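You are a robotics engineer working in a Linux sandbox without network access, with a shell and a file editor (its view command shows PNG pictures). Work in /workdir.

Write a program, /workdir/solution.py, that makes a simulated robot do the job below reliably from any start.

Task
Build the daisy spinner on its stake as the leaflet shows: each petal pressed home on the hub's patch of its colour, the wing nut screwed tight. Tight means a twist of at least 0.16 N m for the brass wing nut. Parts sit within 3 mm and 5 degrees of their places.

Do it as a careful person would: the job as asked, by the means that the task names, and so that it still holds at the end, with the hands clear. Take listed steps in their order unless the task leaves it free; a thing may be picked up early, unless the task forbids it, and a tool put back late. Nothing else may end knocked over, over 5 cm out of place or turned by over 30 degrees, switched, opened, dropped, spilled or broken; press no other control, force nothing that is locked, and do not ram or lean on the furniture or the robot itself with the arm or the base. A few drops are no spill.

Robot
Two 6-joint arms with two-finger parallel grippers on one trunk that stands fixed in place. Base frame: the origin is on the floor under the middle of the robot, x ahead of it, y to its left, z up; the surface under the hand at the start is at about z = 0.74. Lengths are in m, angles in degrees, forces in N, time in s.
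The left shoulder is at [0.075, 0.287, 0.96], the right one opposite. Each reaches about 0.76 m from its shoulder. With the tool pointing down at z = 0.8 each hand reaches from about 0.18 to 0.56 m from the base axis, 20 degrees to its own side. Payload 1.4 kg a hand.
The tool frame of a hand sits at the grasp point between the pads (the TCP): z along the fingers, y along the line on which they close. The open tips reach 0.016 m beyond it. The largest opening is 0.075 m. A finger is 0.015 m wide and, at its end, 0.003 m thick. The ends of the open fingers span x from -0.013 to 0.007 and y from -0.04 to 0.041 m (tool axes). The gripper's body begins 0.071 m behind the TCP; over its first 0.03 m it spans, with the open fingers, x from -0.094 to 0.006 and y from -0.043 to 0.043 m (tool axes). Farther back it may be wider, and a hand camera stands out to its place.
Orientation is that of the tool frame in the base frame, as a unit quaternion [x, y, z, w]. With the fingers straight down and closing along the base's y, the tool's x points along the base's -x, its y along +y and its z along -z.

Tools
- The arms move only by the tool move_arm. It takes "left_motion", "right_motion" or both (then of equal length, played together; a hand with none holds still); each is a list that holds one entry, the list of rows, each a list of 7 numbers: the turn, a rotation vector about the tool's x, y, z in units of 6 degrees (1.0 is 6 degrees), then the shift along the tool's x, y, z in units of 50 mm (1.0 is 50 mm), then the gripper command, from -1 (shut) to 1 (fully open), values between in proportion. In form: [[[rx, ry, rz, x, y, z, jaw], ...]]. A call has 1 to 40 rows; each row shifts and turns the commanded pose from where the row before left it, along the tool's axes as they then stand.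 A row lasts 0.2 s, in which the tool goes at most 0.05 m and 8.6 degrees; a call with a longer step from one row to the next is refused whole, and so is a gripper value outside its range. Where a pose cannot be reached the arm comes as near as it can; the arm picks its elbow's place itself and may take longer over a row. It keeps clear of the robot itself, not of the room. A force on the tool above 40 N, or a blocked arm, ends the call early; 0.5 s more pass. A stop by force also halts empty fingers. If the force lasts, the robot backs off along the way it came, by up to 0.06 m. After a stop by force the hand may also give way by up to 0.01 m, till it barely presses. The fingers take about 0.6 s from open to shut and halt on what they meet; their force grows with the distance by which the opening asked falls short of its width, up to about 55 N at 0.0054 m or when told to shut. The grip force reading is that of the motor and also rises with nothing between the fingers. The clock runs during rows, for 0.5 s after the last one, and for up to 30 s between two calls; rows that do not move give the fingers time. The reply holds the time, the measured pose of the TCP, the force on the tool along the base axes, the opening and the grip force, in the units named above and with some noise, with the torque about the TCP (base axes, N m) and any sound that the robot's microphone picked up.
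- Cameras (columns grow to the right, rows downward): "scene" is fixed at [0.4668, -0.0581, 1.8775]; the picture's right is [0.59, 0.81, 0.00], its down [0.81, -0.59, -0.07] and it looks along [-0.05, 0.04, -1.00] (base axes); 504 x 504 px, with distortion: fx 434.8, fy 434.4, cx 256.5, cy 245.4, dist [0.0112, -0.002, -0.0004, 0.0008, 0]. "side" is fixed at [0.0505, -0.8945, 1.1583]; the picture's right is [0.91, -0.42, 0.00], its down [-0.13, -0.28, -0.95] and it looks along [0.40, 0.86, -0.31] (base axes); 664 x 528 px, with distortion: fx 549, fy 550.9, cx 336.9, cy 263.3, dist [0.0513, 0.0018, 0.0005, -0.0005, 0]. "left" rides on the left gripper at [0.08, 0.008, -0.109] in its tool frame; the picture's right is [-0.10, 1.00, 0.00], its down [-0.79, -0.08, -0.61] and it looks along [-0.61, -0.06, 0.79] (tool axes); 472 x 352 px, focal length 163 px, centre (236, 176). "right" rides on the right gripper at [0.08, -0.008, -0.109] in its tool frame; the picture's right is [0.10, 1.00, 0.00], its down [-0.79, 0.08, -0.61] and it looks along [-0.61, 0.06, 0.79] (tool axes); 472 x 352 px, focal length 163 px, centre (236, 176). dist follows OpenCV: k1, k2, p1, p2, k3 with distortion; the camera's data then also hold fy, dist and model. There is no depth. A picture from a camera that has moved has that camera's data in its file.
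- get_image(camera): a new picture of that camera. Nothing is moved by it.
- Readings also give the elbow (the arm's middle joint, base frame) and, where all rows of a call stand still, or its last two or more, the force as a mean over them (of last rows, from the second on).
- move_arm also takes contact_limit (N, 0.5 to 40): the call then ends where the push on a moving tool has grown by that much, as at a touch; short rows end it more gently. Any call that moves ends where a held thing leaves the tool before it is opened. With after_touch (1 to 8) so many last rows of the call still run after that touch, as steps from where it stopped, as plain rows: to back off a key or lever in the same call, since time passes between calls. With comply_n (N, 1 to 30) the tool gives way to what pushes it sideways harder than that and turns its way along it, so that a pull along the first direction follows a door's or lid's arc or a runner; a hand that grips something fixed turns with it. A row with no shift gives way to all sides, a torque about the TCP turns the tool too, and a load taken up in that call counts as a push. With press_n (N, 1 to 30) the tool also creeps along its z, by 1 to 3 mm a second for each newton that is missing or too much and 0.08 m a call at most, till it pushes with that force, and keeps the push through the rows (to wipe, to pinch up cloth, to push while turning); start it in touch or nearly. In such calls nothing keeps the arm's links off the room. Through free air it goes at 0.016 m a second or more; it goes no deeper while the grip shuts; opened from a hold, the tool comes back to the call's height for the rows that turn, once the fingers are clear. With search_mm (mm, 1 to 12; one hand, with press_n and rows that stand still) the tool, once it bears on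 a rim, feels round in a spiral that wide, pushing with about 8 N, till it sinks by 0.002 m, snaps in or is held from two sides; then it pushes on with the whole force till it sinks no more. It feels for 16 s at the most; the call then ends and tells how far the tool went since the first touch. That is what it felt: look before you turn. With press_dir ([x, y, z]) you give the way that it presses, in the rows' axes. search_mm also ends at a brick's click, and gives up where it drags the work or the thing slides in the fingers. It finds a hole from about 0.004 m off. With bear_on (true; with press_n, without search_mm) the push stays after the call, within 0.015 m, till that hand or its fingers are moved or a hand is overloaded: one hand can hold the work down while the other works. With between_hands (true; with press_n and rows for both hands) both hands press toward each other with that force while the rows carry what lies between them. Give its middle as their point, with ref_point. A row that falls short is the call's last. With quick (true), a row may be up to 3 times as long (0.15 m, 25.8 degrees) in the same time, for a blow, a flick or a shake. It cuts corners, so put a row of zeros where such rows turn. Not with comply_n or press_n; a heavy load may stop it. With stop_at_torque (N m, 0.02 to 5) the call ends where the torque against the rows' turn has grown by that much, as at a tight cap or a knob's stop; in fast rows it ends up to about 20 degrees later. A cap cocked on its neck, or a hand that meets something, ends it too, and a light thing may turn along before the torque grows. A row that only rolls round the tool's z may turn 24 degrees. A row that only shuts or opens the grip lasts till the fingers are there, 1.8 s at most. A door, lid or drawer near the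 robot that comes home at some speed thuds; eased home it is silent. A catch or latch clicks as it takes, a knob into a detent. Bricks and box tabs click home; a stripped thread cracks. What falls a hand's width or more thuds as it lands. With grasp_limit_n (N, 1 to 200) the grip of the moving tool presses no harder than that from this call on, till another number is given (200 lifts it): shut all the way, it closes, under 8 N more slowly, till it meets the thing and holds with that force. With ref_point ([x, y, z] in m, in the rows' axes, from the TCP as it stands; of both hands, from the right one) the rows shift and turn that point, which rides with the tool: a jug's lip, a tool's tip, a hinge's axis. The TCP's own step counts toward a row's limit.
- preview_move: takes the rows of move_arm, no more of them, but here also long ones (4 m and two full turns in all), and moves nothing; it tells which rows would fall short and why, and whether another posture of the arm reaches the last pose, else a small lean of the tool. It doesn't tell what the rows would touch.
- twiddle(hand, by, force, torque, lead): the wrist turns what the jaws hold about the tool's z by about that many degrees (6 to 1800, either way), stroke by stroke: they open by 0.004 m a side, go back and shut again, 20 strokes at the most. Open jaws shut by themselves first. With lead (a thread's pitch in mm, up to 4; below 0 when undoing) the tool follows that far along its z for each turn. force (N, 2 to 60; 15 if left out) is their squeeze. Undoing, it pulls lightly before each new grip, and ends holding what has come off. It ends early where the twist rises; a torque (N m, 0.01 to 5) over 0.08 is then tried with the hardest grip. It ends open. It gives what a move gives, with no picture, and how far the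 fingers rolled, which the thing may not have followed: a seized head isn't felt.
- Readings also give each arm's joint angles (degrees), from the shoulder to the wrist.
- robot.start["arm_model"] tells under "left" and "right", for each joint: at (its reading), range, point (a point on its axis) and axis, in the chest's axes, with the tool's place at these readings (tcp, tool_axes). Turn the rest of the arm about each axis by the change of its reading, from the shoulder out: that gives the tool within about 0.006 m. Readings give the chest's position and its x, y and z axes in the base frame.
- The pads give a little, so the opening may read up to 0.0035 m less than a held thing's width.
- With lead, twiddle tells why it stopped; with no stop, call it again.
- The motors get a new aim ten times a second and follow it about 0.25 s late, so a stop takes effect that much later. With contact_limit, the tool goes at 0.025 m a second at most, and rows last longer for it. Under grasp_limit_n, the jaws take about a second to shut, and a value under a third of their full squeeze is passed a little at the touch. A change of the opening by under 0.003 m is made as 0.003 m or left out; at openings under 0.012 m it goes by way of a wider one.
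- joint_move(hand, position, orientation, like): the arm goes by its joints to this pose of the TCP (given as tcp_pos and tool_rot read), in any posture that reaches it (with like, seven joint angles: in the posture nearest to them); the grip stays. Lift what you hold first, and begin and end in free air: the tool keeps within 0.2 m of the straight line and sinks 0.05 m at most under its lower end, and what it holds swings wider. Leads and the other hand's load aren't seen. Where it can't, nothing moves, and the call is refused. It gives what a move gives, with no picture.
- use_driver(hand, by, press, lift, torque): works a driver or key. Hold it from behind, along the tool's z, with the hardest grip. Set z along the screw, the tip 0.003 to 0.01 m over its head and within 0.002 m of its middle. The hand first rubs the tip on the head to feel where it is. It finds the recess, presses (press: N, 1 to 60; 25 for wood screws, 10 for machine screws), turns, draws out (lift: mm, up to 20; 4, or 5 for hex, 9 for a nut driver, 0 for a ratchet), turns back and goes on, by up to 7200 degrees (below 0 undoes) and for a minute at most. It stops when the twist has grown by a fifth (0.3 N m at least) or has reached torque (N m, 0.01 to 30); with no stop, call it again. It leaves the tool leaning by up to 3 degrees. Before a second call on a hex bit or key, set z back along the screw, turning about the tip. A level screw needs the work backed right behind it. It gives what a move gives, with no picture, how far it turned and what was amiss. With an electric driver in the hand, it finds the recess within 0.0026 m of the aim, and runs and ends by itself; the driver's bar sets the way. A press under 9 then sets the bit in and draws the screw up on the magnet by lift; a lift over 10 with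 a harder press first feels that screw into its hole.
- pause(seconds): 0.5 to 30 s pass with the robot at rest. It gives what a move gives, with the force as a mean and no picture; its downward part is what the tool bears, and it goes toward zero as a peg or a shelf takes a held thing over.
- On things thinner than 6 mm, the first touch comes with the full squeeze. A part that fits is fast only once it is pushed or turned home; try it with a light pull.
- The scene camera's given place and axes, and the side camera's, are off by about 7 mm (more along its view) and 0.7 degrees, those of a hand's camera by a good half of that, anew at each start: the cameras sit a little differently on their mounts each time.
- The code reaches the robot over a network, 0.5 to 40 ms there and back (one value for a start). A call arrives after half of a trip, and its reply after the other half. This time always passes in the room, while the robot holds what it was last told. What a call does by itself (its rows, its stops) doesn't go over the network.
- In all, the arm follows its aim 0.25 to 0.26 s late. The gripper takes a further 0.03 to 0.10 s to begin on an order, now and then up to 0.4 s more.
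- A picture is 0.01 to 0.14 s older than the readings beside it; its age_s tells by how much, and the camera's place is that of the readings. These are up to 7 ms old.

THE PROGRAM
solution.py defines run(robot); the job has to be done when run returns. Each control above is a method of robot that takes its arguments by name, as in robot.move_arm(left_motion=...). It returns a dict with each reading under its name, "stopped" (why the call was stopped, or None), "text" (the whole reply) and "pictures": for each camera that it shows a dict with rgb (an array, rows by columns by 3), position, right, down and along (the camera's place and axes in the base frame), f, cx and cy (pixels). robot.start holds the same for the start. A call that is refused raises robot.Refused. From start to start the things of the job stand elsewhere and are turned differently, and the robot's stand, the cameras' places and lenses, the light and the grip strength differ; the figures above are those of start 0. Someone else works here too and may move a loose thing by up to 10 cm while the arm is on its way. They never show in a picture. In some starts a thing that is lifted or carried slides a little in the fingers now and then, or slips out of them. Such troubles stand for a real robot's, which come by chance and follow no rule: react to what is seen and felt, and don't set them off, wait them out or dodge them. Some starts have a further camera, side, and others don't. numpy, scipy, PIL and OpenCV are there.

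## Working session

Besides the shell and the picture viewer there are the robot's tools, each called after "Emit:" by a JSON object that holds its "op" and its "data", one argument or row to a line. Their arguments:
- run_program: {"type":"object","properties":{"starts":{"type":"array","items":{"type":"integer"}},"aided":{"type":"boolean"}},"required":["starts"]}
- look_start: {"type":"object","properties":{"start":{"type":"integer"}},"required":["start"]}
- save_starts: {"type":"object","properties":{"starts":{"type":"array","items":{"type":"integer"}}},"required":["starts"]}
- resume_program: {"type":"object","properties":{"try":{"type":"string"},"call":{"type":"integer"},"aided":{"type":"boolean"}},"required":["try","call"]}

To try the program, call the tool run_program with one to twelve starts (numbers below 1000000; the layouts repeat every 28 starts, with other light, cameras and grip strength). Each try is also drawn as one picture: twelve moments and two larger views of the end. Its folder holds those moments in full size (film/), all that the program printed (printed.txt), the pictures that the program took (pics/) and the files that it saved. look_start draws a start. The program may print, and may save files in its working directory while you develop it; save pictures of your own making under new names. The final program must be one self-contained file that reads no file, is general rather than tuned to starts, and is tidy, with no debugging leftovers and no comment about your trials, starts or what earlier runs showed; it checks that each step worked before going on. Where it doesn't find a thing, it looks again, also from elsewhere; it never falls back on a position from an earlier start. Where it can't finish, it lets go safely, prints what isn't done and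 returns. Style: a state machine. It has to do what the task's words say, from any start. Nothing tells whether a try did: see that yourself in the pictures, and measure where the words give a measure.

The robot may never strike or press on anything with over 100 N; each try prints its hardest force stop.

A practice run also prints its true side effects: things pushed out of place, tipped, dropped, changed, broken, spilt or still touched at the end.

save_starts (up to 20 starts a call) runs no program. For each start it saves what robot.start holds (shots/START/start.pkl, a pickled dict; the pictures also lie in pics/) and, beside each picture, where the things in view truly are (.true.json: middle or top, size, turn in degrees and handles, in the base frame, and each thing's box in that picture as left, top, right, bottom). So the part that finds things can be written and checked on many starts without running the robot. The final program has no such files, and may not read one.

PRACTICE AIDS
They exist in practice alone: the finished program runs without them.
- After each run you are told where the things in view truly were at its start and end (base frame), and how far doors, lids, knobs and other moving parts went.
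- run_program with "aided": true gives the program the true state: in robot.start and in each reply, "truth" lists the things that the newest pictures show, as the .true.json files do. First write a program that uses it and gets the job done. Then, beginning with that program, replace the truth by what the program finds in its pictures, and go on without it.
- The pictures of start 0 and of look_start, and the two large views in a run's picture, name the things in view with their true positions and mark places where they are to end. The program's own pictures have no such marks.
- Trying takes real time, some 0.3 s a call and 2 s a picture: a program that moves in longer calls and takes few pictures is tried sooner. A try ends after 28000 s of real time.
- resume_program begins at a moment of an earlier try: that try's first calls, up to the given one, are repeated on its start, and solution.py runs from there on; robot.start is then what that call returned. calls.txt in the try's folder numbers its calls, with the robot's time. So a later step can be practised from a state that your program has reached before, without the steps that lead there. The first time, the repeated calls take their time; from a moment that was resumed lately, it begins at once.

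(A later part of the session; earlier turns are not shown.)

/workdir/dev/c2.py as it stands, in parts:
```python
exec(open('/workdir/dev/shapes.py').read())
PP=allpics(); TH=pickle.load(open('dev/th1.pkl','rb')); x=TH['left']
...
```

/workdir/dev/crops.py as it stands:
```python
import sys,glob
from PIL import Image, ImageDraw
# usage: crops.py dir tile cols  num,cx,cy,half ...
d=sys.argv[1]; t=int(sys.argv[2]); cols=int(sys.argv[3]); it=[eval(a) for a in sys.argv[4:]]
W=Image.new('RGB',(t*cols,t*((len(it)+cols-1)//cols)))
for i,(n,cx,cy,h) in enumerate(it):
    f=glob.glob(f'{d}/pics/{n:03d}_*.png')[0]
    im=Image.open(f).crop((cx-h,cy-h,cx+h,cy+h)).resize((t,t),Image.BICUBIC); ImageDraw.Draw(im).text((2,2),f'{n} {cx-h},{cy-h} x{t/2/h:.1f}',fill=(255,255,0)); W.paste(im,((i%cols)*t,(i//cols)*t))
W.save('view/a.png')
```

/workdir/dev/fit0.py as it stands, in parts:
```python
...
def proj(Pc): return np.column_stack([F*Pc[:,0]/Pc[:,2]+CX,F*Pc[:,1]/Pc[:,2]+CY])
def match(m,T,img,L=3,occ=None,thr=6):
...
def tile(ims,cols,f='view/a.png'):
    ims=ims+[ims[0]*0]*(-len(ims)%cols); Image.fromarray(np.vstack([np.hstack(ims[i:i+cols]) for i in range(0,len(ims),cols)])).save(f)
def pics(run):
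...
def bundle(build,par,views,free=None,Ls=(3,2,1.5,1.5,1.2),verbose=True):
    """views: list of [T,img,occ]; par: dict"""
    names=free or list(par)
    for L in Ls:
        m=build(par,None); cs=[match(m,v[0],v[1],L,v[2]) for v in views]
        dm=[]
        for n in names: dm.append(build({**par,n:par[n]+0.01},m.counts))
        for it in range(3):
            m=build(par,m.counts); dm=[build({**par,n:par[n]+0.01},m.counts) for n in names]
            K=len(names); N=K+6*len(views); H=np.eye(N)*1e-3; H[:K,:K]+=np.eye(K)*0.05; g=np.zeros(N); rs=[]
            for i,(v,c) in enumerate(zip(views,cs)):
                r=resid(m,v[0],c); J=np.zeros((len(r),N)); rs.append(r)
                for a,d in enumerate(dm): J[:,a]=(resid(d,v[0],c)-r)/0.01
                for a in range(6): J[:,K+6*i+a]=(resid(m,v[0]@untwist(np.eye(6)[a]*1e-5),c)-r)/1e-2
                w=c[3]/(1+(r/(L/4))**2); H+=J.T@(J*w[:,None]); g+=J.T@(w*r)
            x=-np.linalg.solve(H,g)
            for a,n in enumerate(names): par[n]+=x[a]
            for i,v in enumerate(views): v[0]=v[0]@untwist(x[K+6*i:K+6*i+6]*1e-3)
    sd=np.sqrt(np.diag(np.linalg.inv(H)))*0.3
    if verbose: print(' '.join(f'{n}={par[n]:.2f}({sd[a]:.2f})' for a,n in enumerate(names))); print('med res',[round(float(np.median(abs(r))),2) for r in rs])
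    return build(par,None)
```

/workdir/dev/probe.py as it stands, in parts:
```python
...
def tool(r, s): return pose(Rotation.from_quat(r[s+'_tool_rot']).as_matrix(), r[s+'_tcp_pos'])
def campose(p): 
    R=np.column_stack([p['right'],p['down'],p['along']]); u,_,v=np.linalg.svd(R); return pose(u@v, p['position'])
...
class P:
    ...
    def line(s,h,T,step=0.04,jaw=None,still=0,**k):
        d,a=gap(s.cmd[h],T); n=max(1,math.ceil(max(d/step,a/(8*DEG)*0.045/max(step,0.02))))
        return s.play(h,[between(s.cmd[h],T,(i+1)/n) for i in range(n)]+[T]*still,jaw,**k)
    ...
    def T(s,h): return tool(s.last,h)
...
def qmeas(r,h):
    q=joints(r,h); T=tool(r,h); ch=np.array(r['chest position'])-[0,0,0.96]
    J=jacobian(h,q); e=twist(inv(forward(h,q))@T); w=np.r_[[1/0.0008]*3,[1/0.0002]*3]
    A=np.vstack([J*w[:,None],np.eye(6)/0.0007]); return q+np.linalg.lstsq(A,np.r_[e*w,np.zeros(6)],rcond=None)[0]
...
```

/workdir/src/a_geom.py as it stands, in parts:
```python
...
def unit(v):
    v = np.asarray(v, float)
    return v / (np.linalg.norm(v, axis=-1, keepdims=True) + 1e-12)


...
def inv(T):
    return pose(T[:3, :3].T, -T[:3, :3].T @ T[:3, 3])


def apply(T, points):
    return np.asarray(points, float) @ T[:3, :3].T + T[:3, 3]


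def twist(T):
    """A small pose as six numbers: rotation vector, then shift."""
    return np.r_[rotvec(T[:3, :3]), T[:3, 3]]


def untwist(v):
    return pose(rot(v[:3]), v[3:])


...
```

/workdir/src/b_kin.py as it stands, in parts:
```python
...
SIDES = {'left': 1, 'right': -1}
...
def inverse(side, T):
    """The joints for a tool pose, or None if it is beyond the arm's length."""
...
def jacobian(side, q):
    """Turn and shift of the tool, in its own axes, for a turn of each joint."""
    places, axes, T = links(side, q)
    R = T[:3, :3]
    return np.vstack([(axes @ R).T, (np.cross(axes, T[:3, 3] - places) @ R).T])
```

Emit:
{"op": "run_program", "data": {
  "starts": [1],
  "aided": true
}}

```text
start 1: the program ran to its end; ended at 86 s after 58 calls; force stops 1, the hardest at 40 N; side effects: none; picture: runs/008_start1/film.png
truly, at the start (base frame, m): spinner hub middle [0.305, 0.17, 0.752], turned -129.0 degrees; daisy centre middle [0.557, -0.079, 0.748], turned 40.0 degrees; red petal middle [0.498, -0.153, 0.749], turned -162.0 degrees; orange petal middle [0.428, 0.317, 0.771], turned 30.0 degrees; yellow petal middle [0.267, -0.277, 0.748], turned -82.0 degrees; green petal middle [0.224, 0.346, 0.748], turned 52.0 degrees; blue petal middle [0.381, -0.054, 0.748], turned 83.0 degrees; purple petal middle [0.427, 0.143, 0.748], turned -10.0 degrees; brass wing nut middle [0.28, -0.118, 0.748], turned -73.0 degrees; spinner stake middle [0.358, 0.05, 0.787], turned -90.0 degrees; right petal rack middle [0.427, -0.229, 0.754], turned -99.0 degrees; left petal rack middle [0.365, 0.309, 0.754], turned 90.0 degrees; daisy spinner leaflet middle [0.724, 0.12, 0.873], turned -93.0 degrees
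truly, at the end (base frame, m): spinner hub middle [0.305, 0.17, 0.752], turned -129.0 degrees; daisy centre middle [0.557, -0.079, 0.748], turned 40.0 degrees; red petal middle [0.498, -0.153, 0.749], turned -162.0 degrees; orange petal middle [0.428, 0.317, 0.771], turned 30.0 degrees; yellow petal middle [0.267, -0.277, 0.748], turned -82.0 degrees; green petal middle [0.224, 0.346, 0.748], turned 52.0 degrees; blue petal middle [0.381, -0.054, 0.748], turned 83.0 degrees; purple petal middle [0.427, 0.143, 0.748], turned -10.0 degrees; brass wing nut middle [0.28, -0.118, 0.748], turned -73.0 degrees; right petal rack middle [0.427, -0.229, 0.754], turned -99.0 degrees; left petal rack middle [0.365, 0.309, 0.754], turned 90.0 degrees; clay pot middle [0.8, 0.63, 0.795], turned -90.0 degrees; spinner stake middle [0.358, 0.05, 0.787], turned -90.0 degrees
21  0.18] F [-1.9, -1.5, 6.7] [-1.47, -0.91, 4.21] [-0.05, 0.04, -0.01]
time_s: 70.1 | left_tcp_pos: [0.5011, 0.5829, 0.7641] | left_tool_rot: [-0.293, 0.919, 0.081, 0.252] | left_wrist_force: [-1.9, -1.5, 6.7] | left_mean force: [-1.47, -0.91, 4.21] | left_moment: [-0.05, 0.04, -0
pause t71.7 [501.1 582.9 764.1] dq [-0.15 -1.39 -0.5   2.58 -0.21  0.18] F [-2.5, -1.6, 6.7] [-2.37, -1.33, 6.15] [-0.07, 0.04, -0.01]
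press15 t75.2 [501.4 583.  762.2] dq [-0.14 -1.6  -0.57  2.89 -0.21  0.18] F [-7.9, -3.9, 16.0] [-5.78, -3.39, 12.81] [-0.1, 0.09, -0.03]
time_s: 75.2 | left_tcp_pos: [0.5014, 0.583, 0.7622] | left_tool_rot: [-0.293, 0.919, 0.081, 0.252] | left_wrist_force: [-7.9, -3.9, 16.0] | left_mean force: [-5.78, -3.39, 12.81] | left_moment: [-0.1, 0.09, -0
pause t76.7 [501.4 583.  762.2] dq [-0.14 -1.6  -0.57  2.89 -0.21  0.18] F [-7.4, -3.4, 16.0] [-7.33, -4.2, 15.32] [-0.1, 0.11, 0.0]
press30 t80.3 [501.6 583.3 759.2] dq [-0.16 -2.51  0.71  1.79 -0.19  0.11] F [-14.7, -8.2, 29.6] [-12.9, -8.03, 26.58] [-0.19, 0.21, 0.01]
time_s: 80.3 | left_tcp_pos: [0.5016, 0.5833, 0.7592] | left_tool_rot: [-0.293, 0.92, 0.079, 0.246] | left_wrist_force: [-14.7, -8.2, 29.6] | left_mean force: [-12.9, -8.03, 26.58] | left_moment: [-0.19, 0.21, 
pause t81.8 [501.6 583.3 759.2] dq [-0.16 -2.51  0.71  1.79 -0.19  0.11] F [-13.8, -8.3, 29.8] [-14.15, -8.95, 29.7] [-0.2, 0.22, -0.04]
still t82.7 [501.6 583.3 759.2] dq [-0.16 -2.51  0.71  1.79 -0.19  0.11] F [-14.4, -8.2, 29.8] [-14.27, -8.65, 29.71] [-0.2, 0.16, -0.05]
up t83.5 [501.5 583.1 761.8] dq [-0.15 -5.4  -0.95  6.34 -0.19  0.17] F [-6.0, -4.6, 18.6] None [-0.14, 0.15, 0.0]
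STOPPED move_arm stopped in row 4 (left hand): the force on the tool changed by as much as was asked; the commanded pose now lies on the row's line, as far along as the tool got
touch t84.8 [501.4 583.1 764.9] dq [-0.1   1.88  1.65 -3.58 -0.32  0.18] F [-0.1, -0.1, 1.0] None [-0.01, 0.04, 0.05]
time_s: 84.8 | left_tcp_pos: [0.5014, 0.5831, 0.7649] | left_tool_rot: [-0.293, 0.92, 0.08, 0.246] | left_wrist_force: [-0.1, -0.1, 1.0] | left_moment: [-0.01, 0.04, 0.05] | left_gripper_width: 0.0 | left_grip_force: 0.5 | left_joint angles: [-32.3, 51.4, 0.0, 83.3, 15.4, 91.7, 2.6] | left_elbow: [0.251, 0.421, 1.1
still t85.7 [501.5 583.1 765. ] dq [-0.1   1.89  1.66 -3.58 -0.32  0.18] F [-0.5, -0.1, 0.1] [-0.25, -0.36, 1.51] [-0.02, 0.02, -0.01]
up t86.5 [495.3 580.4 776.6] dq [-0.11 -1.66 -1.05  1.16 -0.03  0.05] F [0.5, 1.1, -0.8] None [0.0, 0.02, 0.01]
```

```bash
cd /workdir; grep -v '^time_s' runs/008_start1/printed.txt | cut -c1-260
```

```text
z0.780 t5.9 [301.9 552.1 784.9] dq [ 0.03  0.8   0.14 -0.16 -0.11  0.2 ] F [0.7, 0.6, 0.2] [0.05, 0.18, 0.43] [0.04, -0.01, 0.02]
z0.770 t7.4 [302.3 552.2 775.3] dq [ 0.05  0.82  0.21 -0.21 -0.09  0.19] F [-0.5, -0.5, 0.5] [-0.3, -0.27, 0.62] [0.03, 0.03, -0.01]
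z0.760 t9.0 [302.1 552.3 765.1] dq [ 0.01  0.77  0.22 -0.25 -0.1   0.24] F [0.3, -0.5, 0.3] [0.14, 0.11, 0.5] [-0.02, 0.0, -0.02]
z0.755 t10.3 [302.5 552.9 760.1] dq [-0.01  0.71  0.36 -0.31 -0.1   0.18] F [-0.8, 0.8, 0.4] [0.07, 0.13, 0.51] [0.0, 0.0, 0.0]
z0.750 t11.6 [302.2 552.9 757.1] dq [-0.03  1.04  0.31 -0.57 -0.11  0.17] F [-0.1, -0.2, 3.5] [-0.29, -0.03, 2.9] [0.01, -0.01, -0.01]
z0.745 t13.0 [302.3 553.1 756.7] dq [-0.03  1.67  0.44 -1.31 -0.11  0.16] F [-0.6, 0.0, 5.3] [-0.25, -0.13, 5.72] [0.02, -0.04, -0.01]
z0.740 t14.3 [302.3 553.2 756.4] dq [-0.04  2.37  0.54 -2.11 -0.11  0.16] F [-0.4, -0.4, 7.3] [-0.56, -0.28, 7.65] [0.05, 0.0, 0.0]
z0.730 t15.8 [302.4 553.2 755.5] dq [-0.02  3.66  0.75 -3.65 -0.07  0.12] F [-0.9, -1.0, 12.6] [-1.01, -0.75, 13.07] [0.03, -0.02, 0.0]
z0.720 t17.4 [302.4 553.1 754.9] dq [-0.    4.93  1.03 -5.42 -0.1   0.11] F [-1.0, -0.8, 17.9] [-1.41, -1.24, 18.19] [0.05, -0.04, 0.01]
z0.710 t18.9 [302.7 553.1 754.1] dq [ 0.01  5.79  1.95 -7.86 -0.07  0.11] F [-1.7, -0.4, 24.3] [-2.11, -1.03, 23.88] [0.09, -0.02, 0.04]
z0.700 t20.5 [302.5 553.2 753.6] dq [ 0.    7.11  2.14 -9.65 -0.12  0.11] F [-1.6, -1.1, 28.5] [-1.67, -1.11, 28.92] [0.14, -0.06, 0.02]
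z0.680 t22.2 [301.3 552.  748.7] dq [ -0.02   8.89   2.91 -13.65  -0.11   0.05] F [-1.8, -1.5, 37.9] [-2.65, -1.52, 37.49] [0.18, -0.1, 0.02]
up t23.3 [296.7 545.2 795.9] dq [ 0.12 -0.39 -0.68 -0.06 -0.05  0.22] F [0.2, 0.4, -0.1] None [0.01, 0.0, 0.02]
near t24.1 [303.5 554.1 783.2] dq [-0.03  1.15  0.48 -0.37 -0.04  0.16] F [0.2, 0.2, -0.5] None [-0.04, -0.01, -0.03]
press5 t27.6 [302.5 552.5 756.7] dq [ 0.03 -2.36 -0.73  3.91 -0.05  0.12] F [-0.2, -0.4, 6.7] [-0.14, -0.26, 2.81] [0.03, -0.01, 0.01]
pause t29.1 [302.5 552.5 756.7] dq [ 0.03 -2.36 -0.73  3.91 -0.05  0.12] F [0.1, 0.0, 6.4] [-0.35, 0.05, 5.9] [0.02, -0.03, -0.04]
press15 t32.7 [302.2 552.6 755.3] dq [-0.01 -2.66 -0.56  3.93 -0.01  0.1 ] F [-2.1, -1.3, 15.1] [-1.23, -0.73, 13.27] [0.06, -0.02, 0.03]
pause t34.2 [302.2 552.6 755.3] dq [-0.01 -2.71 -0.53  3.93 -0.01  0.1 ] F [-1.9, -0.1, 15.5] [-1.34, -1.11, 15.1] [0.04, -0.04, 0.02]
press30 t37.7 [302.5 553.  753.4] dq [-0.01 -3.91  0.98  2.54 -0.01  0.1 ] F [-1.7, -1.7, 29.2] [-2.09, -1.32, 26.6] [0.09, -0.08, 0.02]
pause t39.3 [302.5 553.  753.4] dq [-0.02 -3.91  0.98  2.54 -0.    0.04] F [-1.4, -2.2, 30.5] [-1.97, -1.22, 29.61] [0.1, -0.06, -0.01]
still t40.2 [302.5 553.  753.4] dq [-0.02 -3.91  1.01  2.48 -0.    0.04] F [-1.2, -1.8, 29.6] [-1.85, -1.14, 29.66] [0.14, -0.05, -0.01]
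up t40.9 [302.7 552.8 755.3] dq [ 0.   -6.97 -1.23  8.08  0.03  0.11] F [0.7, 0.7, 16.6] None [0.04, 0.0, -0.03]
STOPPED move_arm stopped in row 5 (left hand): the force on the tool changed by as much as was asked; the commanded pose now lies on the row's line, as far along as the tool got
touch t42.4 [301.8 552.4 757.6] dq [-0.07  1.07  1.64 -2.98  0.02  0.11] F [0.7, 0.9, -0.7] None [0.03, 0.0, 0.06]
still t43.3 [302.3 552.9 757.5] dq [-0.07  1.06  1.63 -2.81  0.03  0.1 ] F [0.9, 0.5, 1.9] [0.26, 0.1, 0.91] [0.02, 0.02, 0.01]
up t44.0 [299.2 549.2 778.2] dq [ 0.07 -1.18 -0.7   0.81 -0.09  0.06] F [-0.3, -0.4, -0.6] None [0.04, -0.02, -0.01]
z0.780 t48.9 [501.8 582.3 785.4] dq [-0.2   0.5   0.17  0.05  0.18  0.49] F [-0.1, 0.1, 0.5] [-0.09, -0.2, 0.07] [0.0, 0.01, -0.01]
z0.770 t50.5 [502.3 581.9 774.9] dq [-0.15  0.47  0.12  0.12  0.19  0.51] F [-0.4, -0.4, 0.4] [-0.37, -0.37, 0.52] [0.0, 0.04, 0.0]
z0.760 t52.0 [502.9 582.6 765.7] dq [-0.17  0.49  0.26  0.14  0.16  0.51] F [-0.1, 0.4, 0.7] [-0.17, 0.22, 0.67] [-0.02, -0.04, 0.01]
z0.755 t53.4 [502.9 582.6 764.3] dq [-0.16  0.91  0.37 -0.44  0.16  0.39] F [-2.3, -0.2, 3.2] [-0.85, -0.46, 3.31] [-0.03, -0.02, 0.04]
z0.750 t54.8 [502.9 582.6 764.1] dq [-0.16  1.52  0.45 -1.07  0.18  0.4 ] F [-2.4, -0.6, 4.4] [-2.33, -1.6, 5.35] [-0.03, 0.01, -0.03]
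z0.745 t56.1 [502.9 582.8 763.7] dq [-0.17  2.1   0.56 -1.77  0.18  0.39] F [-4.0, -2.2, 7.4] [-3.52, -2.1, 7.37] [-0.04, 0.04, 0.0]
z0.740 t57.4 [502.9 582.8 763.3] dq [-0.17  2.72  0.59 -2.4   0.18  0.39] F [-4.7, -2.6, 9.5] [-4.74, -2.78, 9.54] [-0.06, 0.05, -0.01]
z0.730 t59.0 [502.9 583.  762.3] dq [-0.2   3.93  0.64 -3.71  0.16  0.43] F [-7.3, -4.8, 13.7] [-7.25, -4.34, 14.29] [-0.09, 0.14, 0.0]
z0.720 t60.5 [502.8 582.9 761.5] dq [-0.17  5.18  0.61 -4.95  0.11  0.33] F [-8.4, -4.5, 18.9] [-9.09, -5.65, 18.4] [-0.09, 0.12, -0.03]
z0.710 t62.0 [503.  583.3 760.6] dq [-0.18  6.19  1.27 -7.02  0.08  0.31] F [-11.3, -7.7, 24.4] [-11.12, -7.34, 23.36] [-0.13, 0.21, 0.02]
z0.700 t63.6 [503.2 583.5 759.7] dq [-0.16  7.28  1.63 -8.79 -0.02  0.29] F [-12.8, -8.2, 26.7] [-13.32, -8.46, 27.43] [-0.17, 0.17, 0.01]
STOPPED move_arm stopped in row 5 (left hand): the force on the tool passed its limit at 40 N (the readings are from after the stop); the commanded pose is now the measured one
z0.680 t65.1 [501.9 584.1 763.9] dq [ -0.23  10.3    2.51 -13.82  -0.2    0.27] F [-0.5, -1.0, 2.5] None [0.0, -0.01, 0.03]
left_tcp_pos: [0.5019, 0.5841, 0.7639]
left_tool_rot: [-0.295, 0.922, 0.077, 0.238]
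left_wrist_force: [-0.5, -1.0, 2.5]
left_moment: [0.0, -0.01, 0.03]
left_gripper_width: 0.0
left_grip_force: 39.4
left_joint angles: [-32.5, 52.3, 0.0, 81.4, 17.3, 91.6, 2.7]
left_elbow: [0.253, 0.4232, 1.121]
right_tcp_pos: [0.3159, -0.2353, 1.0108]
right_tool_rot: [0.0, 1.0, 0.004, 0.0]
right_wrist_force: [0.5, -0.4, 0.2]
right_moment: [0.01, -0.02, 0.01]
right_gripper_width: 0.0749
right_grip_force: 0.1
right_joint angles: [11.9, 7.8, 0.0, 89.3, 82.8, 89.5, 12.0]
right_elbow: [0.1139, -0.288, 1.222]
left joints allow a turn about the tool's z of: [120.0, -110.0]
chest position: [0.0001, 0.0001, 0.9601]
chest axes: [[1.0, -0.0001, 0.0], [0.0001, 1.0, 0.0001], [0.0, -0.0001, 1.0]]
stops so far: 1, the hardest at 40 N
stopped in row 5 (left hand): the force on the tool passed its limit at 40 N (the readings are from after the stop); the commanded pose is now the measured one
up t65.8 [496.5 579.6 780.3] dq [-0.14 -2.06 -0.82  1.94 -0.2   0.31] F [1.5, 0.5, -0.3] None [0.01, 0.02, 0.04]
near t66.6 [503.9 583.9 776.9] dq [-0.08  0.1  -0.25  1.64 -0.24  0.23] F [0.6, -0.2, 0.3] None [0.02, 0.03, 0.02]
press5 t70.1 [501.1 582.9 764.1] dq [-0.15 -1.39 -0.5   2.58 -0.21  0.18] F [-1.9, -1.5, 6.7] [-1.47, -0.91, 4.21] [-0.05, 0.04, -0.01]
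pause t71.7 [501.1 582.9 764.1] dq [-0.15 -1.39 -0.5   2.58 -0.21  0.18] F [-2.5, -1.6, 6.7] [-2.37, -1.33, 6.15] [-0.07, 0.04, -0.01]
press15 t75.2 [501.4 583.  762.2] dq [-0.14 -1.6  -0.57  2.89 -0.21  0.18] F [-7.9, -3.9, 16.0] [-5.78, -3.39, 12.81] [-0.1, 0.09, -0.03]
pause t76.7 [501.4 583.  762.2] dq [-0.14 -1.6  -0.57  2.89 -0.21  0.18] F [-7.4, -3.4, 16.0] [-7.33, -4.2, 15.32] [-0.1, 0.11, 0.0]
press30 t80.3 [501.6 583.3 759.2] dq [-0.16 -2.51  0.71  1.79 -0.19  0.11] F [-14.7, -8.2, 29.6] [-12.9, -8.03, 26.58] [-0.19, 0.21, 0.01]
pause t81.8 [501.6 583.3 759.2] dq [-0.16 -2.51  0.71  1.79 -0.19  0.11] F [-13.8, -8.3, 29.8] [-14.15, -8.95, 29.7] [-0.2, 0.22, -0.04]
still t82.7 [501.6 583.3 759.2] dq [-0.16 -2.51  0.71  1.79 -0.19  0.11] F [-14.4, -8.2, 29.8] [-14.27, -8.65, 29.71] [-0.2, 0.16, -0.05]
up t83.5 [501.5 583.1 761.8] dq [-0.15 -5.4  -0.95  6.34 -0.19  0.17] F [-6.0, -4.6, 18.6] None [-0.14, 0.15, 0.0]
STOPPED move_arm stopped in row 4 (left hand): the force on the tool changed by as much as was asked; the commanded pose now lies on the row's line, as far along as the tool got
touch t84.8 [501.4 583.1 764.9] dq [-0.1   1.88  1.65 -3.58 -0.32  0.18] F [-0.1, -0.1, 1.0] None [-0.01, 0.04, 0.05]
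still t85.7 [501.5 583.1 765. ] dq [-0.1   1.89  1.66 -3.58 -0.32  0.18] F [-0.5, -0.1, 0.1] [-0.25, -0.36, 1.51] [-0.02, 0.02, -0.01]
up t86.5 [495.3 580.4 776.6] dq [-0.11 -1.66 -1.05  1.16 -0.03  0.05] F [0.5, 1.1, -0.8] None [0.0, 0.02, 0.01]
```

```bash
cd /workdir; cat > dev/stiff2.py <<'E'
exec(open('/workdir/dev/probe.py').read())
L=pickle.load(open('runs/008_start1/log.pkl','rb')); h='left'; D=[];Tq=[]
for n,k,r in L[1:]:
    if n!='move_arm' or 'press_n' in k or 'left_mean force' not in r or r['stopped']: continue
    qc=inverse(h,k['_cmd'][h]); q=qmeas(r,h); T=tool(r,h); J=jacobian(h,q)
    w=np.r_[T[:3,:3].T@r[h+'_moment'],T[:3,:3].T@r[h+'_mean force']]; t=-J.T@w
    if r[h+'_mean force'][2]>2.5 and (qc-q)[1]>0: D.append(qc-q); Tq.append(t); print(np.degrees(qc-q).round(2),t.round(2))
D=np.array(D);Tq=np.array(Tq)
for j in (1,2,3):
    A=np.column_stack([D[:,j],np.ones(len(D))]); x=np.linalg.lstsq(A,Tq[:,j],rcond=None)[0]; print(j,x.round(2),np.std(A@x-Tq[:,j]))
print(L[-1][2]['text'])
E
python3 dev/stiff2.py
```

```text
[-0.03  1.04  0.31 -0.57 -0.11  0.17] [-0.06  0.93  0.38 -0.15 -0.01 -0.02]
[-0.03  1.67  0.44 -1.31 -0.11  0.16] [-0.02  1.88  0.82 -0.25  0.05 -0.02]
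[-0.04  2.37  0.54 -2.11 -0.11  0.16] [-0.07  2.44  0.99 -0.41 -0.   -0.02]
[-0.02  3.66  0.75 -3.65 -0.07  0.12] [-0.07  4.1   1.56 -0.78  0.08 -0.02]
[-0.    4.93  1.03 -5.42 -0.1   0.11] [-0.06  5.69  2.11 -1.13  0.13 -0.02]
[ 0.01  5.79  1.95 -7.86 -0.07  0.11] [-0.32  7.53  2.83 -1.48  0.03 -0.02]
[ 0.    7.11  2.14 -9.65 -0.12  0.11] [-0.18  9.29  3.71 -1.62  0.13 -0.02]
[ -0.02   8.89   2.91 -13.65  -0.11   0.05] [-0.32 11.91  4.42 -2.4   0.14 -0.06]
[-0.16  0.91  0.37 -0.44  0.16  0.39] [-0.08  1.48  0.64  0.06 -0.01  0.05]
[-0.16  1.52  0.45 -1.07  0.18  0.4 ] [ 0.08  2.13  0.56 -0.21  0.04 -0.02]
[-0.17  2.1   0.56 -1.77  0.18  0.39] [-0.07  2.87  0.68 -0.36 -0.02 -0.01]
[-0.17  2.72  0.59 -2.4   0.18  0.39] [-0.1   3.67  0.8  -0.51 -0.02 -0.02]
[-0.2   3.93  0.64 -3.71  0.16  0.43] [-0.13  5.38  1.04 -0.88 -0.06 -0.03]
[-0.17  5.18  0.61 -4.95  0.11  0.33] [-0.03  7.02  1.46 -1.03 -0.02 -0.05]
[-0.18  6.19  1.27 -7.02  0.08  0.31] [ 0.08  8.93  1.9  -1.34 -0.02 -0.01]
[-0.16  7.28  1.63 -8.79 -0.02  0.29] [-0.04 10.49  2.22 -1.6  -0.02 -0.  ]
1 [79.57 -0.31] 0.4421414781764091
2 [86.42  0.11] 0.2554389608481895
3 [10.08 -0.06] 0.09010963011592858
time_s: 86.5
left_tcp_pos: [0.4953, 0.5804, 0.7766]
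left_tool_rot: [-0.295, 0.923, 0.077, 0.233]
left_wrist_force: [0.5, 1.1, -0.8]
left_moment: [0.0, 0.02, 0.01]
left_gripper_width: 0.0
left_grip_force: 0.0
left_joint angles: [-32.5, 49.7, 0.0, 83.0, 18.9, 91.7, 2.6]
left_elbow: [0.247, 0.4192, 1.1309]
right_tcp_pos: [0.3158, -0.2353, 1.0108]
right_tool_rot: [0.0, 1.0, 0.004, 0.0]
right_wrist_force: [0.2, 1.2, 0.4]
right_moment: [0.03, 0.0, -0.04]
right_gripper_width: 0.0749
right_grip_force: 0.0
right_joint angles: [11.9, 7.8, 0.0, 89.3, 82.8, 89.5, 12.0]
right_elbow: [0.1139, -0.288, 1.222]
left joints allow a turn about the tool's z of: [120.0, -120.0]
chest position: [0.0, -0.0, 0.96]
chest axes: [[1.0, 0.0, 0.0], [0.0, 1.0, 0.0], [0.0, 0.0, 1.0]]
stops so far: 1, the hardest at 40 N
```

```bash
cd /workdir
python3 - <<'E'
exec(open('dev/probe.py').read())
for n in range(0,40,3):
    s=pickle.load(open(f'shots/{n}/start.pkl','rb'))
    o=[]
    for h in SIDES:
        p=s['pictures'][h]; o.append((twist(inv(tool(s,h))@campose(p))*1000).round(1)); o.append((p['f'],p['cx'],p['cy'],p['rgb'].shape[:2]))
    print(n,*o,s['left_gripper_width'])
print({k:(v if k!='rgb' else 0) for k,v in s['pictures']['scene'].items()})
print({k:(v if k!='rgb' else 0) for k,v in s['pictures']['left'].items()})
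print([k for k in s])
E
```

```text
0 [-497.7 -546.9 1601.5   80.6    8.5 -109.3] (163.2, 236.0, 176.0, (352, 472)) [-534.7 -482.8 1415.7   80.1   -7.9 -108.9] (163.2, 236.0, 176.0, (352, 472)) 0.0749
3 [-494.2 -549.9 1602.3   80.1    7.8 -109.3] (163.2, 236.0, 176.0, (352, 472)) [-533.2 -486.1 1415.    80.1   -7.9 -108.6] (163.2, 236.0, 176.0, (352, 472)) 0.075
6 [-495.3 -547.2 1601.    79.8    7.1 -109.5] (163.2, 236.0, 176.0, (352, 472)) [-532.4 -482.8 1415.9   79.6   -7.9 -108.8] (163.2, 236.0, 176.0, (352, 472)) 0.075
9 [-496.9 -547.8 1599.7   79.6    7.6 -109.1] (163.2, 236.0, 176.0, (352, 472)) [-534.8 -485.5 1417.1   80.1   -7.7 -109. ] (163.2, 236.0, 176.0, (352, 472)) 0.0749
12 [-494.1 -544.8 1603.4   79.4    8.1 -109.2] (163.2, 236.0, 176.0, (352, 472)) [-531.9 -483.5 1415.1   80.5   -7.6 -108.3] (163.2, 236.0, 176.0, (352, 472)) 0.0751
15 [-495.8 -546.7 1603.1   79.9    8.5 -109. ] (163.2, 236.0, 176.0, (352, 472)) [-533.  -484.7 1416.7   80.4   -7.9 -108.6] (163.2, 236.0, 176.0, (352, 472)) 0.075
18 [-495.8 -546.9 1600.6   80.2    7.4 -109.4] (163.2, 236.0, 176.0, (352, 472)) [-531.9 -483.4 1417.3   79.9   -8.1 -109. ] (163.2, 236.0, 176.0, (352, 472)) 0.075
21 [-495.3 -546.2 1601.1   80.1    8.4 -109.3] (163.2, 236.0, 176.0, (352, 472)) [-535.5 -482.1 1414.5   80.4   -8.1 -108.6] (163.2, 236.0, 176.0, (352, 472)) 0.0751
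24 [-497.7 -545.8 1600.8   79.9    7.2 -109. ] (163.2, 236.0, 176.0, (352, 472)) [-535.4 -484.7 1413.7   79.9   -7.8 -109. ] (163.2, 236.0, 176.0, (352, 472)) 0.0751
27 [-495.6 -546.2 1602.3   80.1    7.5 -109.2] (163.2, 236.0, 176.0, (352, 472)) [-534.2 -482.3 1415.1   80.    -7.8 -109.2] (163.2, 236.0, 176.0, (352, 472)) 0.075
30 [-498.  -547.7 1600.2   80.8    8.1 -109.4] (163.2, 236.0, 176.0, (352, 472)) [-536.5 -483.8 1414.6   80.2   -8.2 -108.7] (163.2, 236.0, 176.0, (352, 472)) 0.075
33 [-495.3 -549.3 1602.    80.3    7.5 -109.6] (163.2, 236.0, 176.0, (352, 472)) [-533.5 -486.4 1414.    80.3   -8.1 -108.9] (163.2, 236.0, 176.0, (352, 472)) 0.075
36 [-493.9 -546.9 1603.2   80.1    8.4 -109.3] (163.2, 236.0, 176.0, (352, 472)) [-530.5 -482.2 1416.6   80.4   -7.6 -108.9] (163.2, 236.0, 176.0, (352, 472)) 0.075
39 [-499.6 -547.3 1601.2   80.1    7.8 -109.1] (163.2, 236.0, 176.0, (352, 472)) [-535.8 -484.  1415.6   80.    -7.7 -109.1] (163.2, 236.0, 176.0, (352, 472)) 0.0749
{'position': array([ 0.8603, -0.0191,  1.5855]), 'right': array([0.0683, 0.9977, 0.    ]), 'down': array([ 0.8238, -0.0564, -0.564 ]), 'along': array([-0.5627,  0.0385, -0.8258]), 'f': 524.5, 'cx': 256.5, 'cy': 245.4, 'fy': 524.0, 'dist': array([ 0.0112, -0.002 , -0.0004,  0.0008,  0.    ]), 'model': 'radial', 'age_s': 0.091, 'rgb': 0}
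{'position': array([0.1816, 0.0852, 1.0882]), 'right': array([ 0.1027,  0.9946, -0.0101]), 'down': array([ 0.7867, -0.075 ,  0.6129]), 'along': array([ 0.6089, -0.0709, -0.7901]), 'f': 163.2, 'cx': 236.0, 'cy': 176.0, 'age_s': 0.089, 'rgb': 0}
['stopped', 'text', 'time_s', 'left_tcp_pos', 'left_tool_rot', 'left_wrist_force', 'left_moment', 'left_gripper_width', 'left_grip_force', 'left_joint angles', 'left_elbow', 'right_tcp_pos', 'right_tool_rot', 'right_wrist_force', 'right_moment', 'right_gripper_width', 'right_grip_force', 'right_joint angles', 'right_elbow', 'chest position', 'chest axes', 'pictures', 'arm_model']
```

```bash
cd /workdir; python3 - <<'E'
exec(open('dev/fit0.py').read())
PP=pics('runs/005_start1')
a=[]
for n in (94,97,101,106,112,117,121):
    b=PP[n]['truth'].get('brass wing nut',{}).get('box'); print(n,b)
    if b: a.append(f'{n},{(b[0]+b[2])//2},{(b[1]+b[3])//2},{max(b[2]-b[0],b[3]-b[1])//2+4}')
for n in (135,140,142,144):
    b=PP[n]['truth'].get('daisy centre',{}).get('box'); print(n,b)
    if b: a.append(f'{n},{(b[0]+b[2])//2},{(b[1]+b[3])//2},{max(b[2]-b[0],b[3]-b[1])//2+4}')
import os; os.system('python3 dev/crops.py runs/005_start1 400 4 '+' '.join(a))
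E
```

```text
94 None
97 None
101 None
106 None
112 None
117 None
121 None
135 None
140 None
142 None
144 NoneTraceback (most recent call last):
    fh = fp.fileno()
         ^^^^^^^^^
AttributeError: '_idat' object has no attribute 'fileno'

During handling of the above exception, another exception occurred:

Traceback (most recent call last):
  File "/workdir/dev/crops.py", line 9, in <module>
    W.save('view/a.png')
    ~~~~~~^^^^^^^^^^^^^^
ValueError: cannot write empty image
```

View /workdir/view/a.png

```bash
cd /workdir; python3 - <<'E'
exec(open('dev/fit0.py').read())
PP=pics('runs/005_start1')
a=[]
for ns,P in (((94,97,101,106,112,117,121),(0.28,-0.118,0.748)),((135,140,142,144),(0.557,-0.079,0.748))):
  for n in ns:
    p=PP[n]; Pc=apply(inv(p['C']),[P]); uv=proj(Pc)[0]
    hsv=cv2.cvtColor(p['rgb'],cv2.COLOR_RGB2HSV); m=(hsv[...,1]>90)&(hsv[...,0]<(28 if ns[0]==94 else 18))&(hsv[...,0]>(10 if ns[0]==94 else 2))&(hsv[...,2]>50)
    l,k=ndimage.label(ndimage.binary_closing(m,iterations=2)); cs=np.array(ndimage.center_of_mass(m,l,range(1,k+1)))[:,::-1]; ar=ndimage.sum(m,l,range(1,k+1))
    d=np.where(ar>40,np.linalg.norm(cs-uv,axis=1),999); c=cs[np.nanargmin(d)]
    a.append(f'{n},{int(c[0])},{int(c[1])},{int(163*(0.03 if ns[0]==94 else 0.04)/Pc[0,2])}')
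print(a)
import os; os.system('python3 dev/crops.py runs/005_start1 400 4 '+' '.join(a))
E
```

```text
['94,227,73,39', '97,240,129,33', '101,239,61,39', '106,238,86,38', '112,253,54,29', '117,247,13,48', '121,225,150,22', '135,232,149,21', '140,236,85,35', '142,239,39,51', '144,247,23,69']
scipy/ndimage/_measurements.py:1550: RuntimeWarning: invalid value encountered in divide
  results = [sum_labels(input * grids[dir].astype(float), labels, index) / normalizer
```

View /workdir/view/a.png

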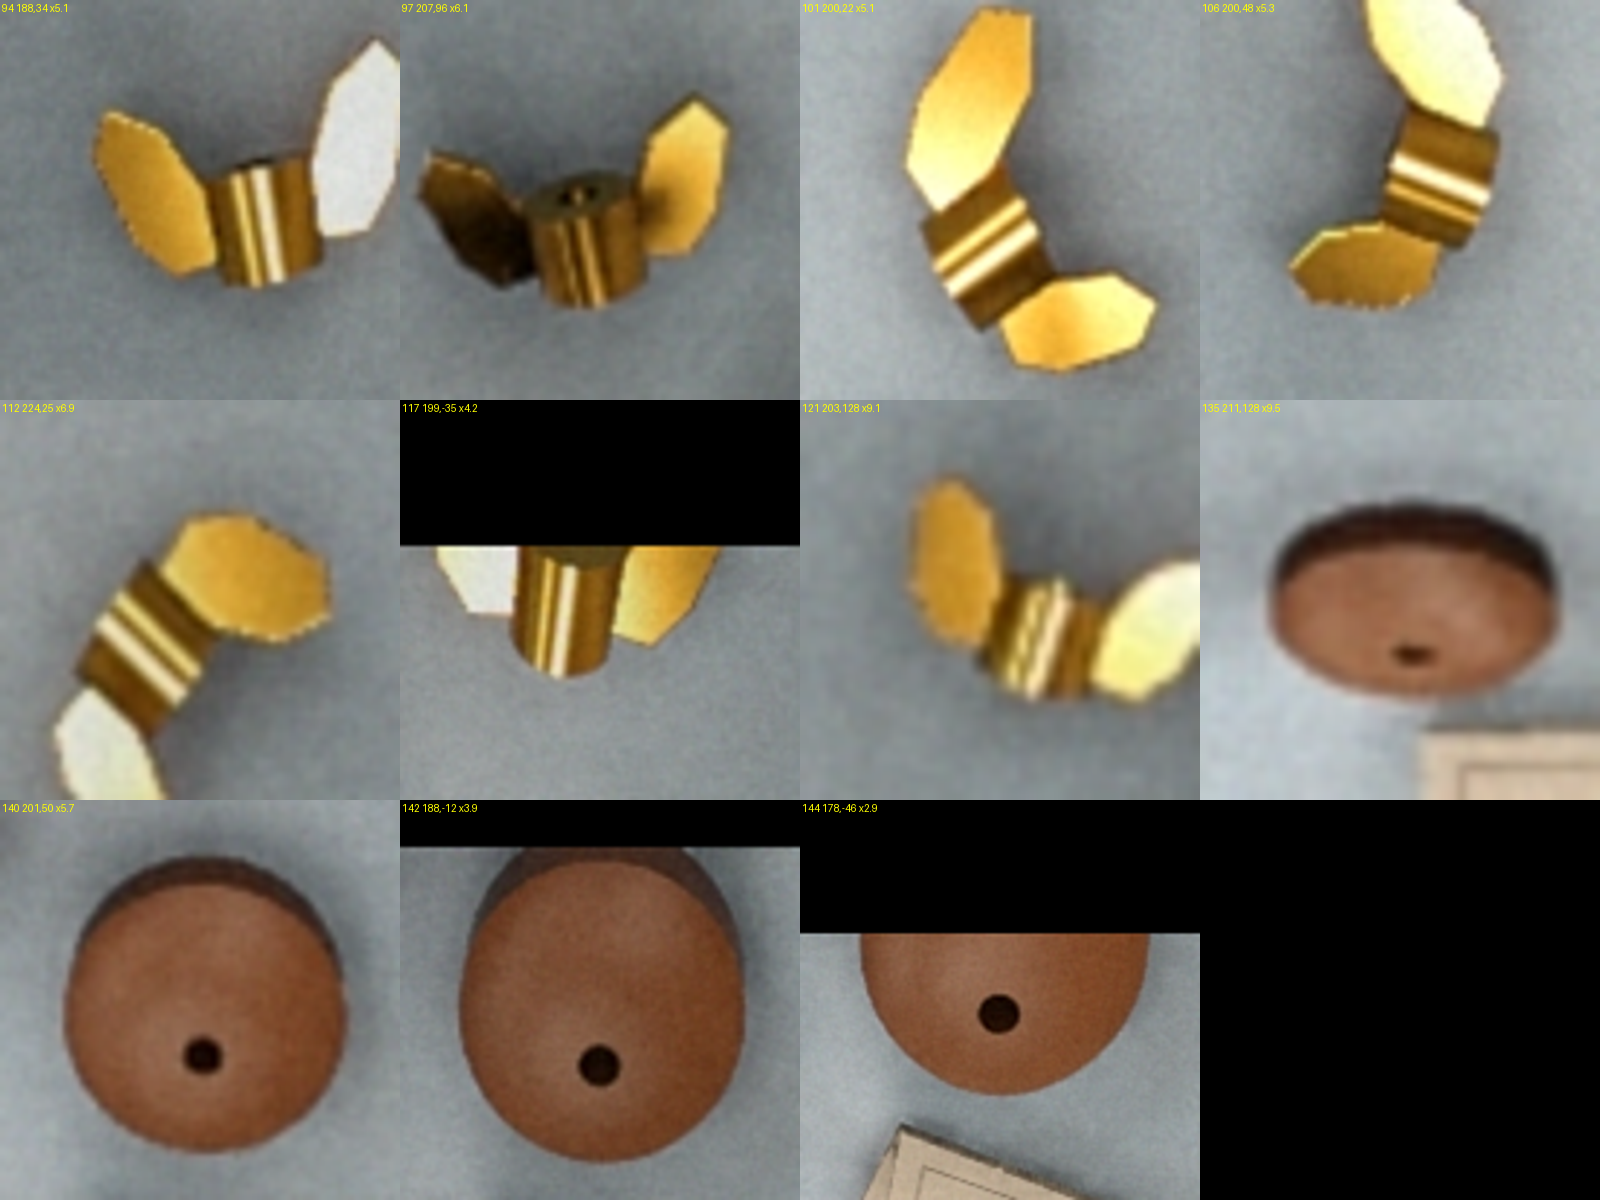

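```bash
cd /workdir; cat > src/c_shape.py <<'E'
# ------------------------------------------------------------------ shapes

def ring(radius, z, sides=24, at=(0, 0)):
    a = np.arange(sides) * 2 * math.pi / sides
    return np.column_stack([at[0] + radius * np.cos(a), at[1] + radius * np.sin(a), np.full(sides, z)])


def rectangle(x0, x1, y0, y1, z):
    return np.array([[x0, y0, z], [x1, y0, z], [x1, y1, z], [x0, y1, z]], float)


class Shape:
    """A thing made of convex pieces (given in mm), with points strung along its edges."""

    def __init__(self):
        self.pieces, self.corners, self.lines = [], [], []

    def loft(self, *sections, paint=None):
        """Pieces between polygons that follow each other; without paint, no edges are sought."""
        walls = []
        for A, B in zip(sections, sections[1:]):
            both = np.vstack([A, B])
            A2, B2 = np.roll(A, -1, 0), np.roll(B, -1, 0)
            caps = [np.cross(Q - Q.mean(0), np.roll(Q, -1, 0) - Q.mean(0)).sum(0) for Q in (A, B)]
            normals = unit(np.vstack([np.cross(B2 - A, B - A2), caps]))
            middles = np.vstack([(A + B + A2 + B2) / 4, A.mean(0), B.mean(0)])
            normals *= np.sign(np.sum(normals * (middles - both.mean(0)), 1))[:, None]
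            self.pieces.append(np.column_stack([normals, (normals @ both.T).max(1) * MM]))
            self.corners.append(both * MM)
            walls.append(normals)
        if paint is None:
            return self
        count = len(sections[0])
        faces = [[walls[0][-2]] * count] + walls + [[walls[-1][-1]] * count]
        for k, Q in enumerate(sections):
            for i in range(count):
                self.lines.append((Q[i], Q[(i + 1) % count], faces[k][i], faces[k + 1][i], paint))
                if k:
                    self.lines.append((sections[k - 1][i], Q[i], faces[k][i], faces[k][(i - 1) % count], paint))
        return self

    def box(self, x0, x1, y0, y1, z0, z1, paint=None):
        return self.loft(rectangle(x0, x1, y0, y1, z0), rectangle(x0, x1, y0, y1, z1), paint=paint)

    def drum(self, radius, z0, z1, sides=24, at=(0, 0), paint=None):
        return self.loft(ring(radius, z0, sides, at), ring(radius, z1, sides, at), paint=paint)

    def mark(self, polygon, paint, normal=Z):
        """The outline of a patch or a hole on a face."""
        for a, b in zip(polygon, np.roll(polygon, -1, 0)):
            self.lines.append((a, b, normal, normal, paint))
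        return self

    def done(self, spacing=1.5):
        self.planes = np.vstack(self.pieces)
        self.starts = np.cumsum([0] + [len(p) for p in self.pieces[:-1]])
        corners = np.vstack(self.corners)
        self.middle = (corners.min(0) + corners.max(0)) / 2
        self.radius = np.linalg.norm(corners - self.middle, axis=1).max()
        if self.lines:
            a, b, n1, n2, paints = (np.array(column) for column in zip(*self.lines))
            counts = np.maximum(1, np.round(np.linalg.norm(b - a, axis=1) / spacing)).astype(int)
            line = np.repeat(np.arange(len(a)), counts)
            part = np.concatenate([(np.arange(k) + 0.5) / k for k in counts])[:, None]
            self.points = (a[line] + (b - a)[line] * part) * MM
            self.along, self.paints = unit(b - a)[line], paints[line]
            self.n1, self.n2 = n1[line], n2[line]
            bend = np.sum(self.n1 * self.n2, 1)
            self.drawn = (bend < 0.6) | (bend > 0.99999)
        return self

    def distance(self, points):
        """How far points lie outside of the shape (below 0: inside), at least."""
        beyond = points @ self.planes[:, :3].T - self.planes[:, 3]
        return np.maximum.reduceat(beyond, self.starts, axis=1).min(1)

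    def hides(self, eye, points, grown=-0.05 * MM, skin=0.4 * MM):
        """Which points the shape hides from the eye."""
        rays = points - eye
        length = np.linalg.norm(rays, axis=1)
        rays /= length[:, None]
        hidden = np.zeros(len(points), bool)
        near = np.linalg.norm(np.cross(rays, self.middle - eye), axis=1) < self.radius + grown
        if near.any():
            slope = (rays[near] @ self.planes[:, :3].T).astype(np.float32) + np.float32(1e-12)
            at = (self.planes[:, 3] + grown - self.planes[:, :3] @ eye).astype(np.float32) / slope
            enter = np.maximum.reduceat(np.where(slope < 0, at, 0), self.starts, axis=1)
            leave = np.minimum.reduceat(np.where(slope > 0, at, 9), self.starts, axis=1)
            hidden[near] = ((enter < leave) & (enter < length[near, None] - skin)).any(1)
        return hidden

    def edges_seen(self, eye):
        """The edge points that show from the eye, and which of them lie on an outline."""
        view = unit(eye - self.points)
        f1, f2 = np.sum(view * self.n1, 1), np.sum(view * self.n2, 1)
        outline = (f1 > 0) != (f2 > 0)
        k = np.flatnonzero(outline | ((f1 > 0.15) & (f2 > 0.15) & self.drawn))
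        k = k[~self.hides(eye, self.points[k])]
        return k, outline[k]


E
cat > dev/lib.py <<'E'
"""dev: bundle adjustment of shape parameters with the final Shape class"""
exec(open('/workdir/dev/shapes.py').read()); exec(open('/workdir/src/c_shape.py').read())
def lines_pts(m,line,part):
    a=np.array([l[0] for l in m.lines]); b=np.array([l[1] for l in m.lines]); return (a[line]+(b-a)[line]*part)*MM
def sampling(m,spacing=1.5):
    a=np.array([l[0] for l in m.lines]); b=np.array([l[1] for l in m.lines]); c=np.maximum(1,np.round(np.linalg.norm(b-a,axis=1)/spacing)).astype(int)
    return np.repeat(np.arange(len(a)),c), np.concatenate([(np.arange(k)+.5)/k for k in c])[:,None]
class W:
    """adapter for fit0.match/draw"""
    def __init__(s,m,keep=None): s.m=m; s.P=m.points; s.D=m.along; s.keep=keep
    def visible(s,T):
        k,o=s.m.edges_seen(inv(T)[:3,3]); return k if s.keep is None else k[s.keep(s.m,k,o)]
def bundle2(build,par,views,free,Ls,keep=None,psig=3.0,thr=6):
    """views: dict(T,img,occ,key,prior=(T0,sig6,side) optional). build(par,key)"""
    for L in Ls:
        keys={v.get('key') for v in views}; ms={k:build(par,k).done() for k in keys}; sm={k:sampling(ms[k]) for k in keys}
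        cs=[match(W(ms[v.get('key')],keep),v['T'],v['img'],L,v.get('occ'),thr) for v in views]
        groups=sorted({v.get('group',i) for i,v in enumerate(views)},key=str); gi=[groups.index(v.get('group',i)) for i,v in enumerate(views)]
        for it in range(2):
            P0={k:lines_pts(build(par,k),*sm[k]) for k in keys}; dP={k:[lines_pts(build({**par,n:par[n]+0.01},k),*sm[k]) for n in free] for k in keys}
            K=len(free); N=K+6*len(groups); H=np.eye(N)*1e-4; H[:K,:K]+=np.eye(K)*(0.5/psig)**2; g=np.zeros(N); rs=[]; seen=set()
            for i,(v,c) in enumerate(zip(views,cs)):
                k=v.get('key'); f=lambda P,T:np.sum((proj(apply(T,P[c[0]]))-c[1])*c[2],1)
                r=f(P0[k],v['T']); J=np.zeros((len(r),K+6)); rs.append(r)
                for a,d in enumerate(dP[k]): J[:,a]=(f(d,v['T'])-r)/0.01
                for a in range(6): J[:,K+a]=(f(P0[k],v['T']@untwist(np.eye(6)[a]*1e-5))-r)/1e-2
                w=c[3]/(1+(r/(L/4))**2); ix=np.r_[:K,K+6*gi[i]:K+6*gi[i]+6]; H[np.ix_(ix,ix)]+=J.T@(J*w[:,None]); g[ix]+=J.T@(w*r)
                if 'prior' in v and gi[i] not in seen:
                    seen.add(gi[i]); pr=v['prior']; r=pr(v['T']); Jp=np.column_stack([(pr(v['T']@untwist(np.eye(6)[a]*1e-5))-r)/1e-2 for a in range(6)]); ix=ix[K:]
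                    H[np.ix_(ix,ix)]+=Jp.T@Jp*0.25; g[ix]+=Jp.T@r*0.25
            x=-np.linalg.solve(H,g)
            for a,n in enumerate(free): par[n]+=x[a]
            for i,v in enumerate(views): v['T']=v['T']@untwist(x[K+6*gi[i]:K+6*gi[i]+6]*1e-3)
    sd=np.sqrt(np.diag(np.linalg.inv(H)))*0.4
    print(' '.join(f'{n}={par[n]:.2f}({sd[a]:.2f})' for a,n in enumerate(free))); print('med res',np.percentile([np.median(abs(r)) for r in rs],[0,25,50,75,100]).round(2))
    return rs
def draw2(m,T,rgb,box,sc,keep=None):
    k=W(m,keep).visible(T); uv=proj(apply(T,m.points[k])); A=np.array([[sc,0,-box[0]*sc],[0,sc,-box[1]*sc]],float)
    im=cv2.warpAffine(rgb,A,(int((box[2]-box[0])*sc),int((box[3]-box[1])*sc)),flags=cv2.INTER_CUBIC); im=(255*(im/255)**0.75).astype(np.uint8)
    for p in uv@A[:,:2].T+A[:,2]:
        if abs(p).max()<5000: cv2.circle(im,(int(p[0]*16),int(p[1]*16)),14,(0,255,255),-1,cv2.LINE_AA,4)
    return im
E
cat > dev/calfinger.py <<'E'
exec(open('/workdir/dev/lib.py').read())
par=dict(z0=16,f0=6.5,b0=-5,t0=2.2,i0=0, z1=0,f1=6.5,b1=-15,t1=4,i1=0, z2=-14,f2=6.5,b2=-24,t2=9,i2=0, z3=-36,f3=6.5,b3=-44,t3=16,i3=0, z4=-52,f4=6.5,b4=-75,t4=21,i4=0, z5=-60,f5=6.5,b5=-90,t5=22,i5=0)
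def build(p,w):
    m=Shape()
    for s in (-1,1): m.loft(*[rectangle(p[f'b{i}'],p[f'f{i}'],s*(w/2+p[f'i{i}']),s*(w/2+p[f't{i}']),p[f'z{i}']) for i in range(6)],paint='dark')
    return m
PP=pics('runs/007_start1')
if __name__=='__main__':
  tile([draw2(build(par,PP[n]['reading'][PP[n]['cam']+'_gripper_width']*1000).done(),inv(TC[PP[n]['cam']]),PP[n]['rgb'],(100,140,380,270),3) for n in (187,191,195,208,213,217)],2)
E
python3 dev/calfinger.py
```

```text
(no output)
```

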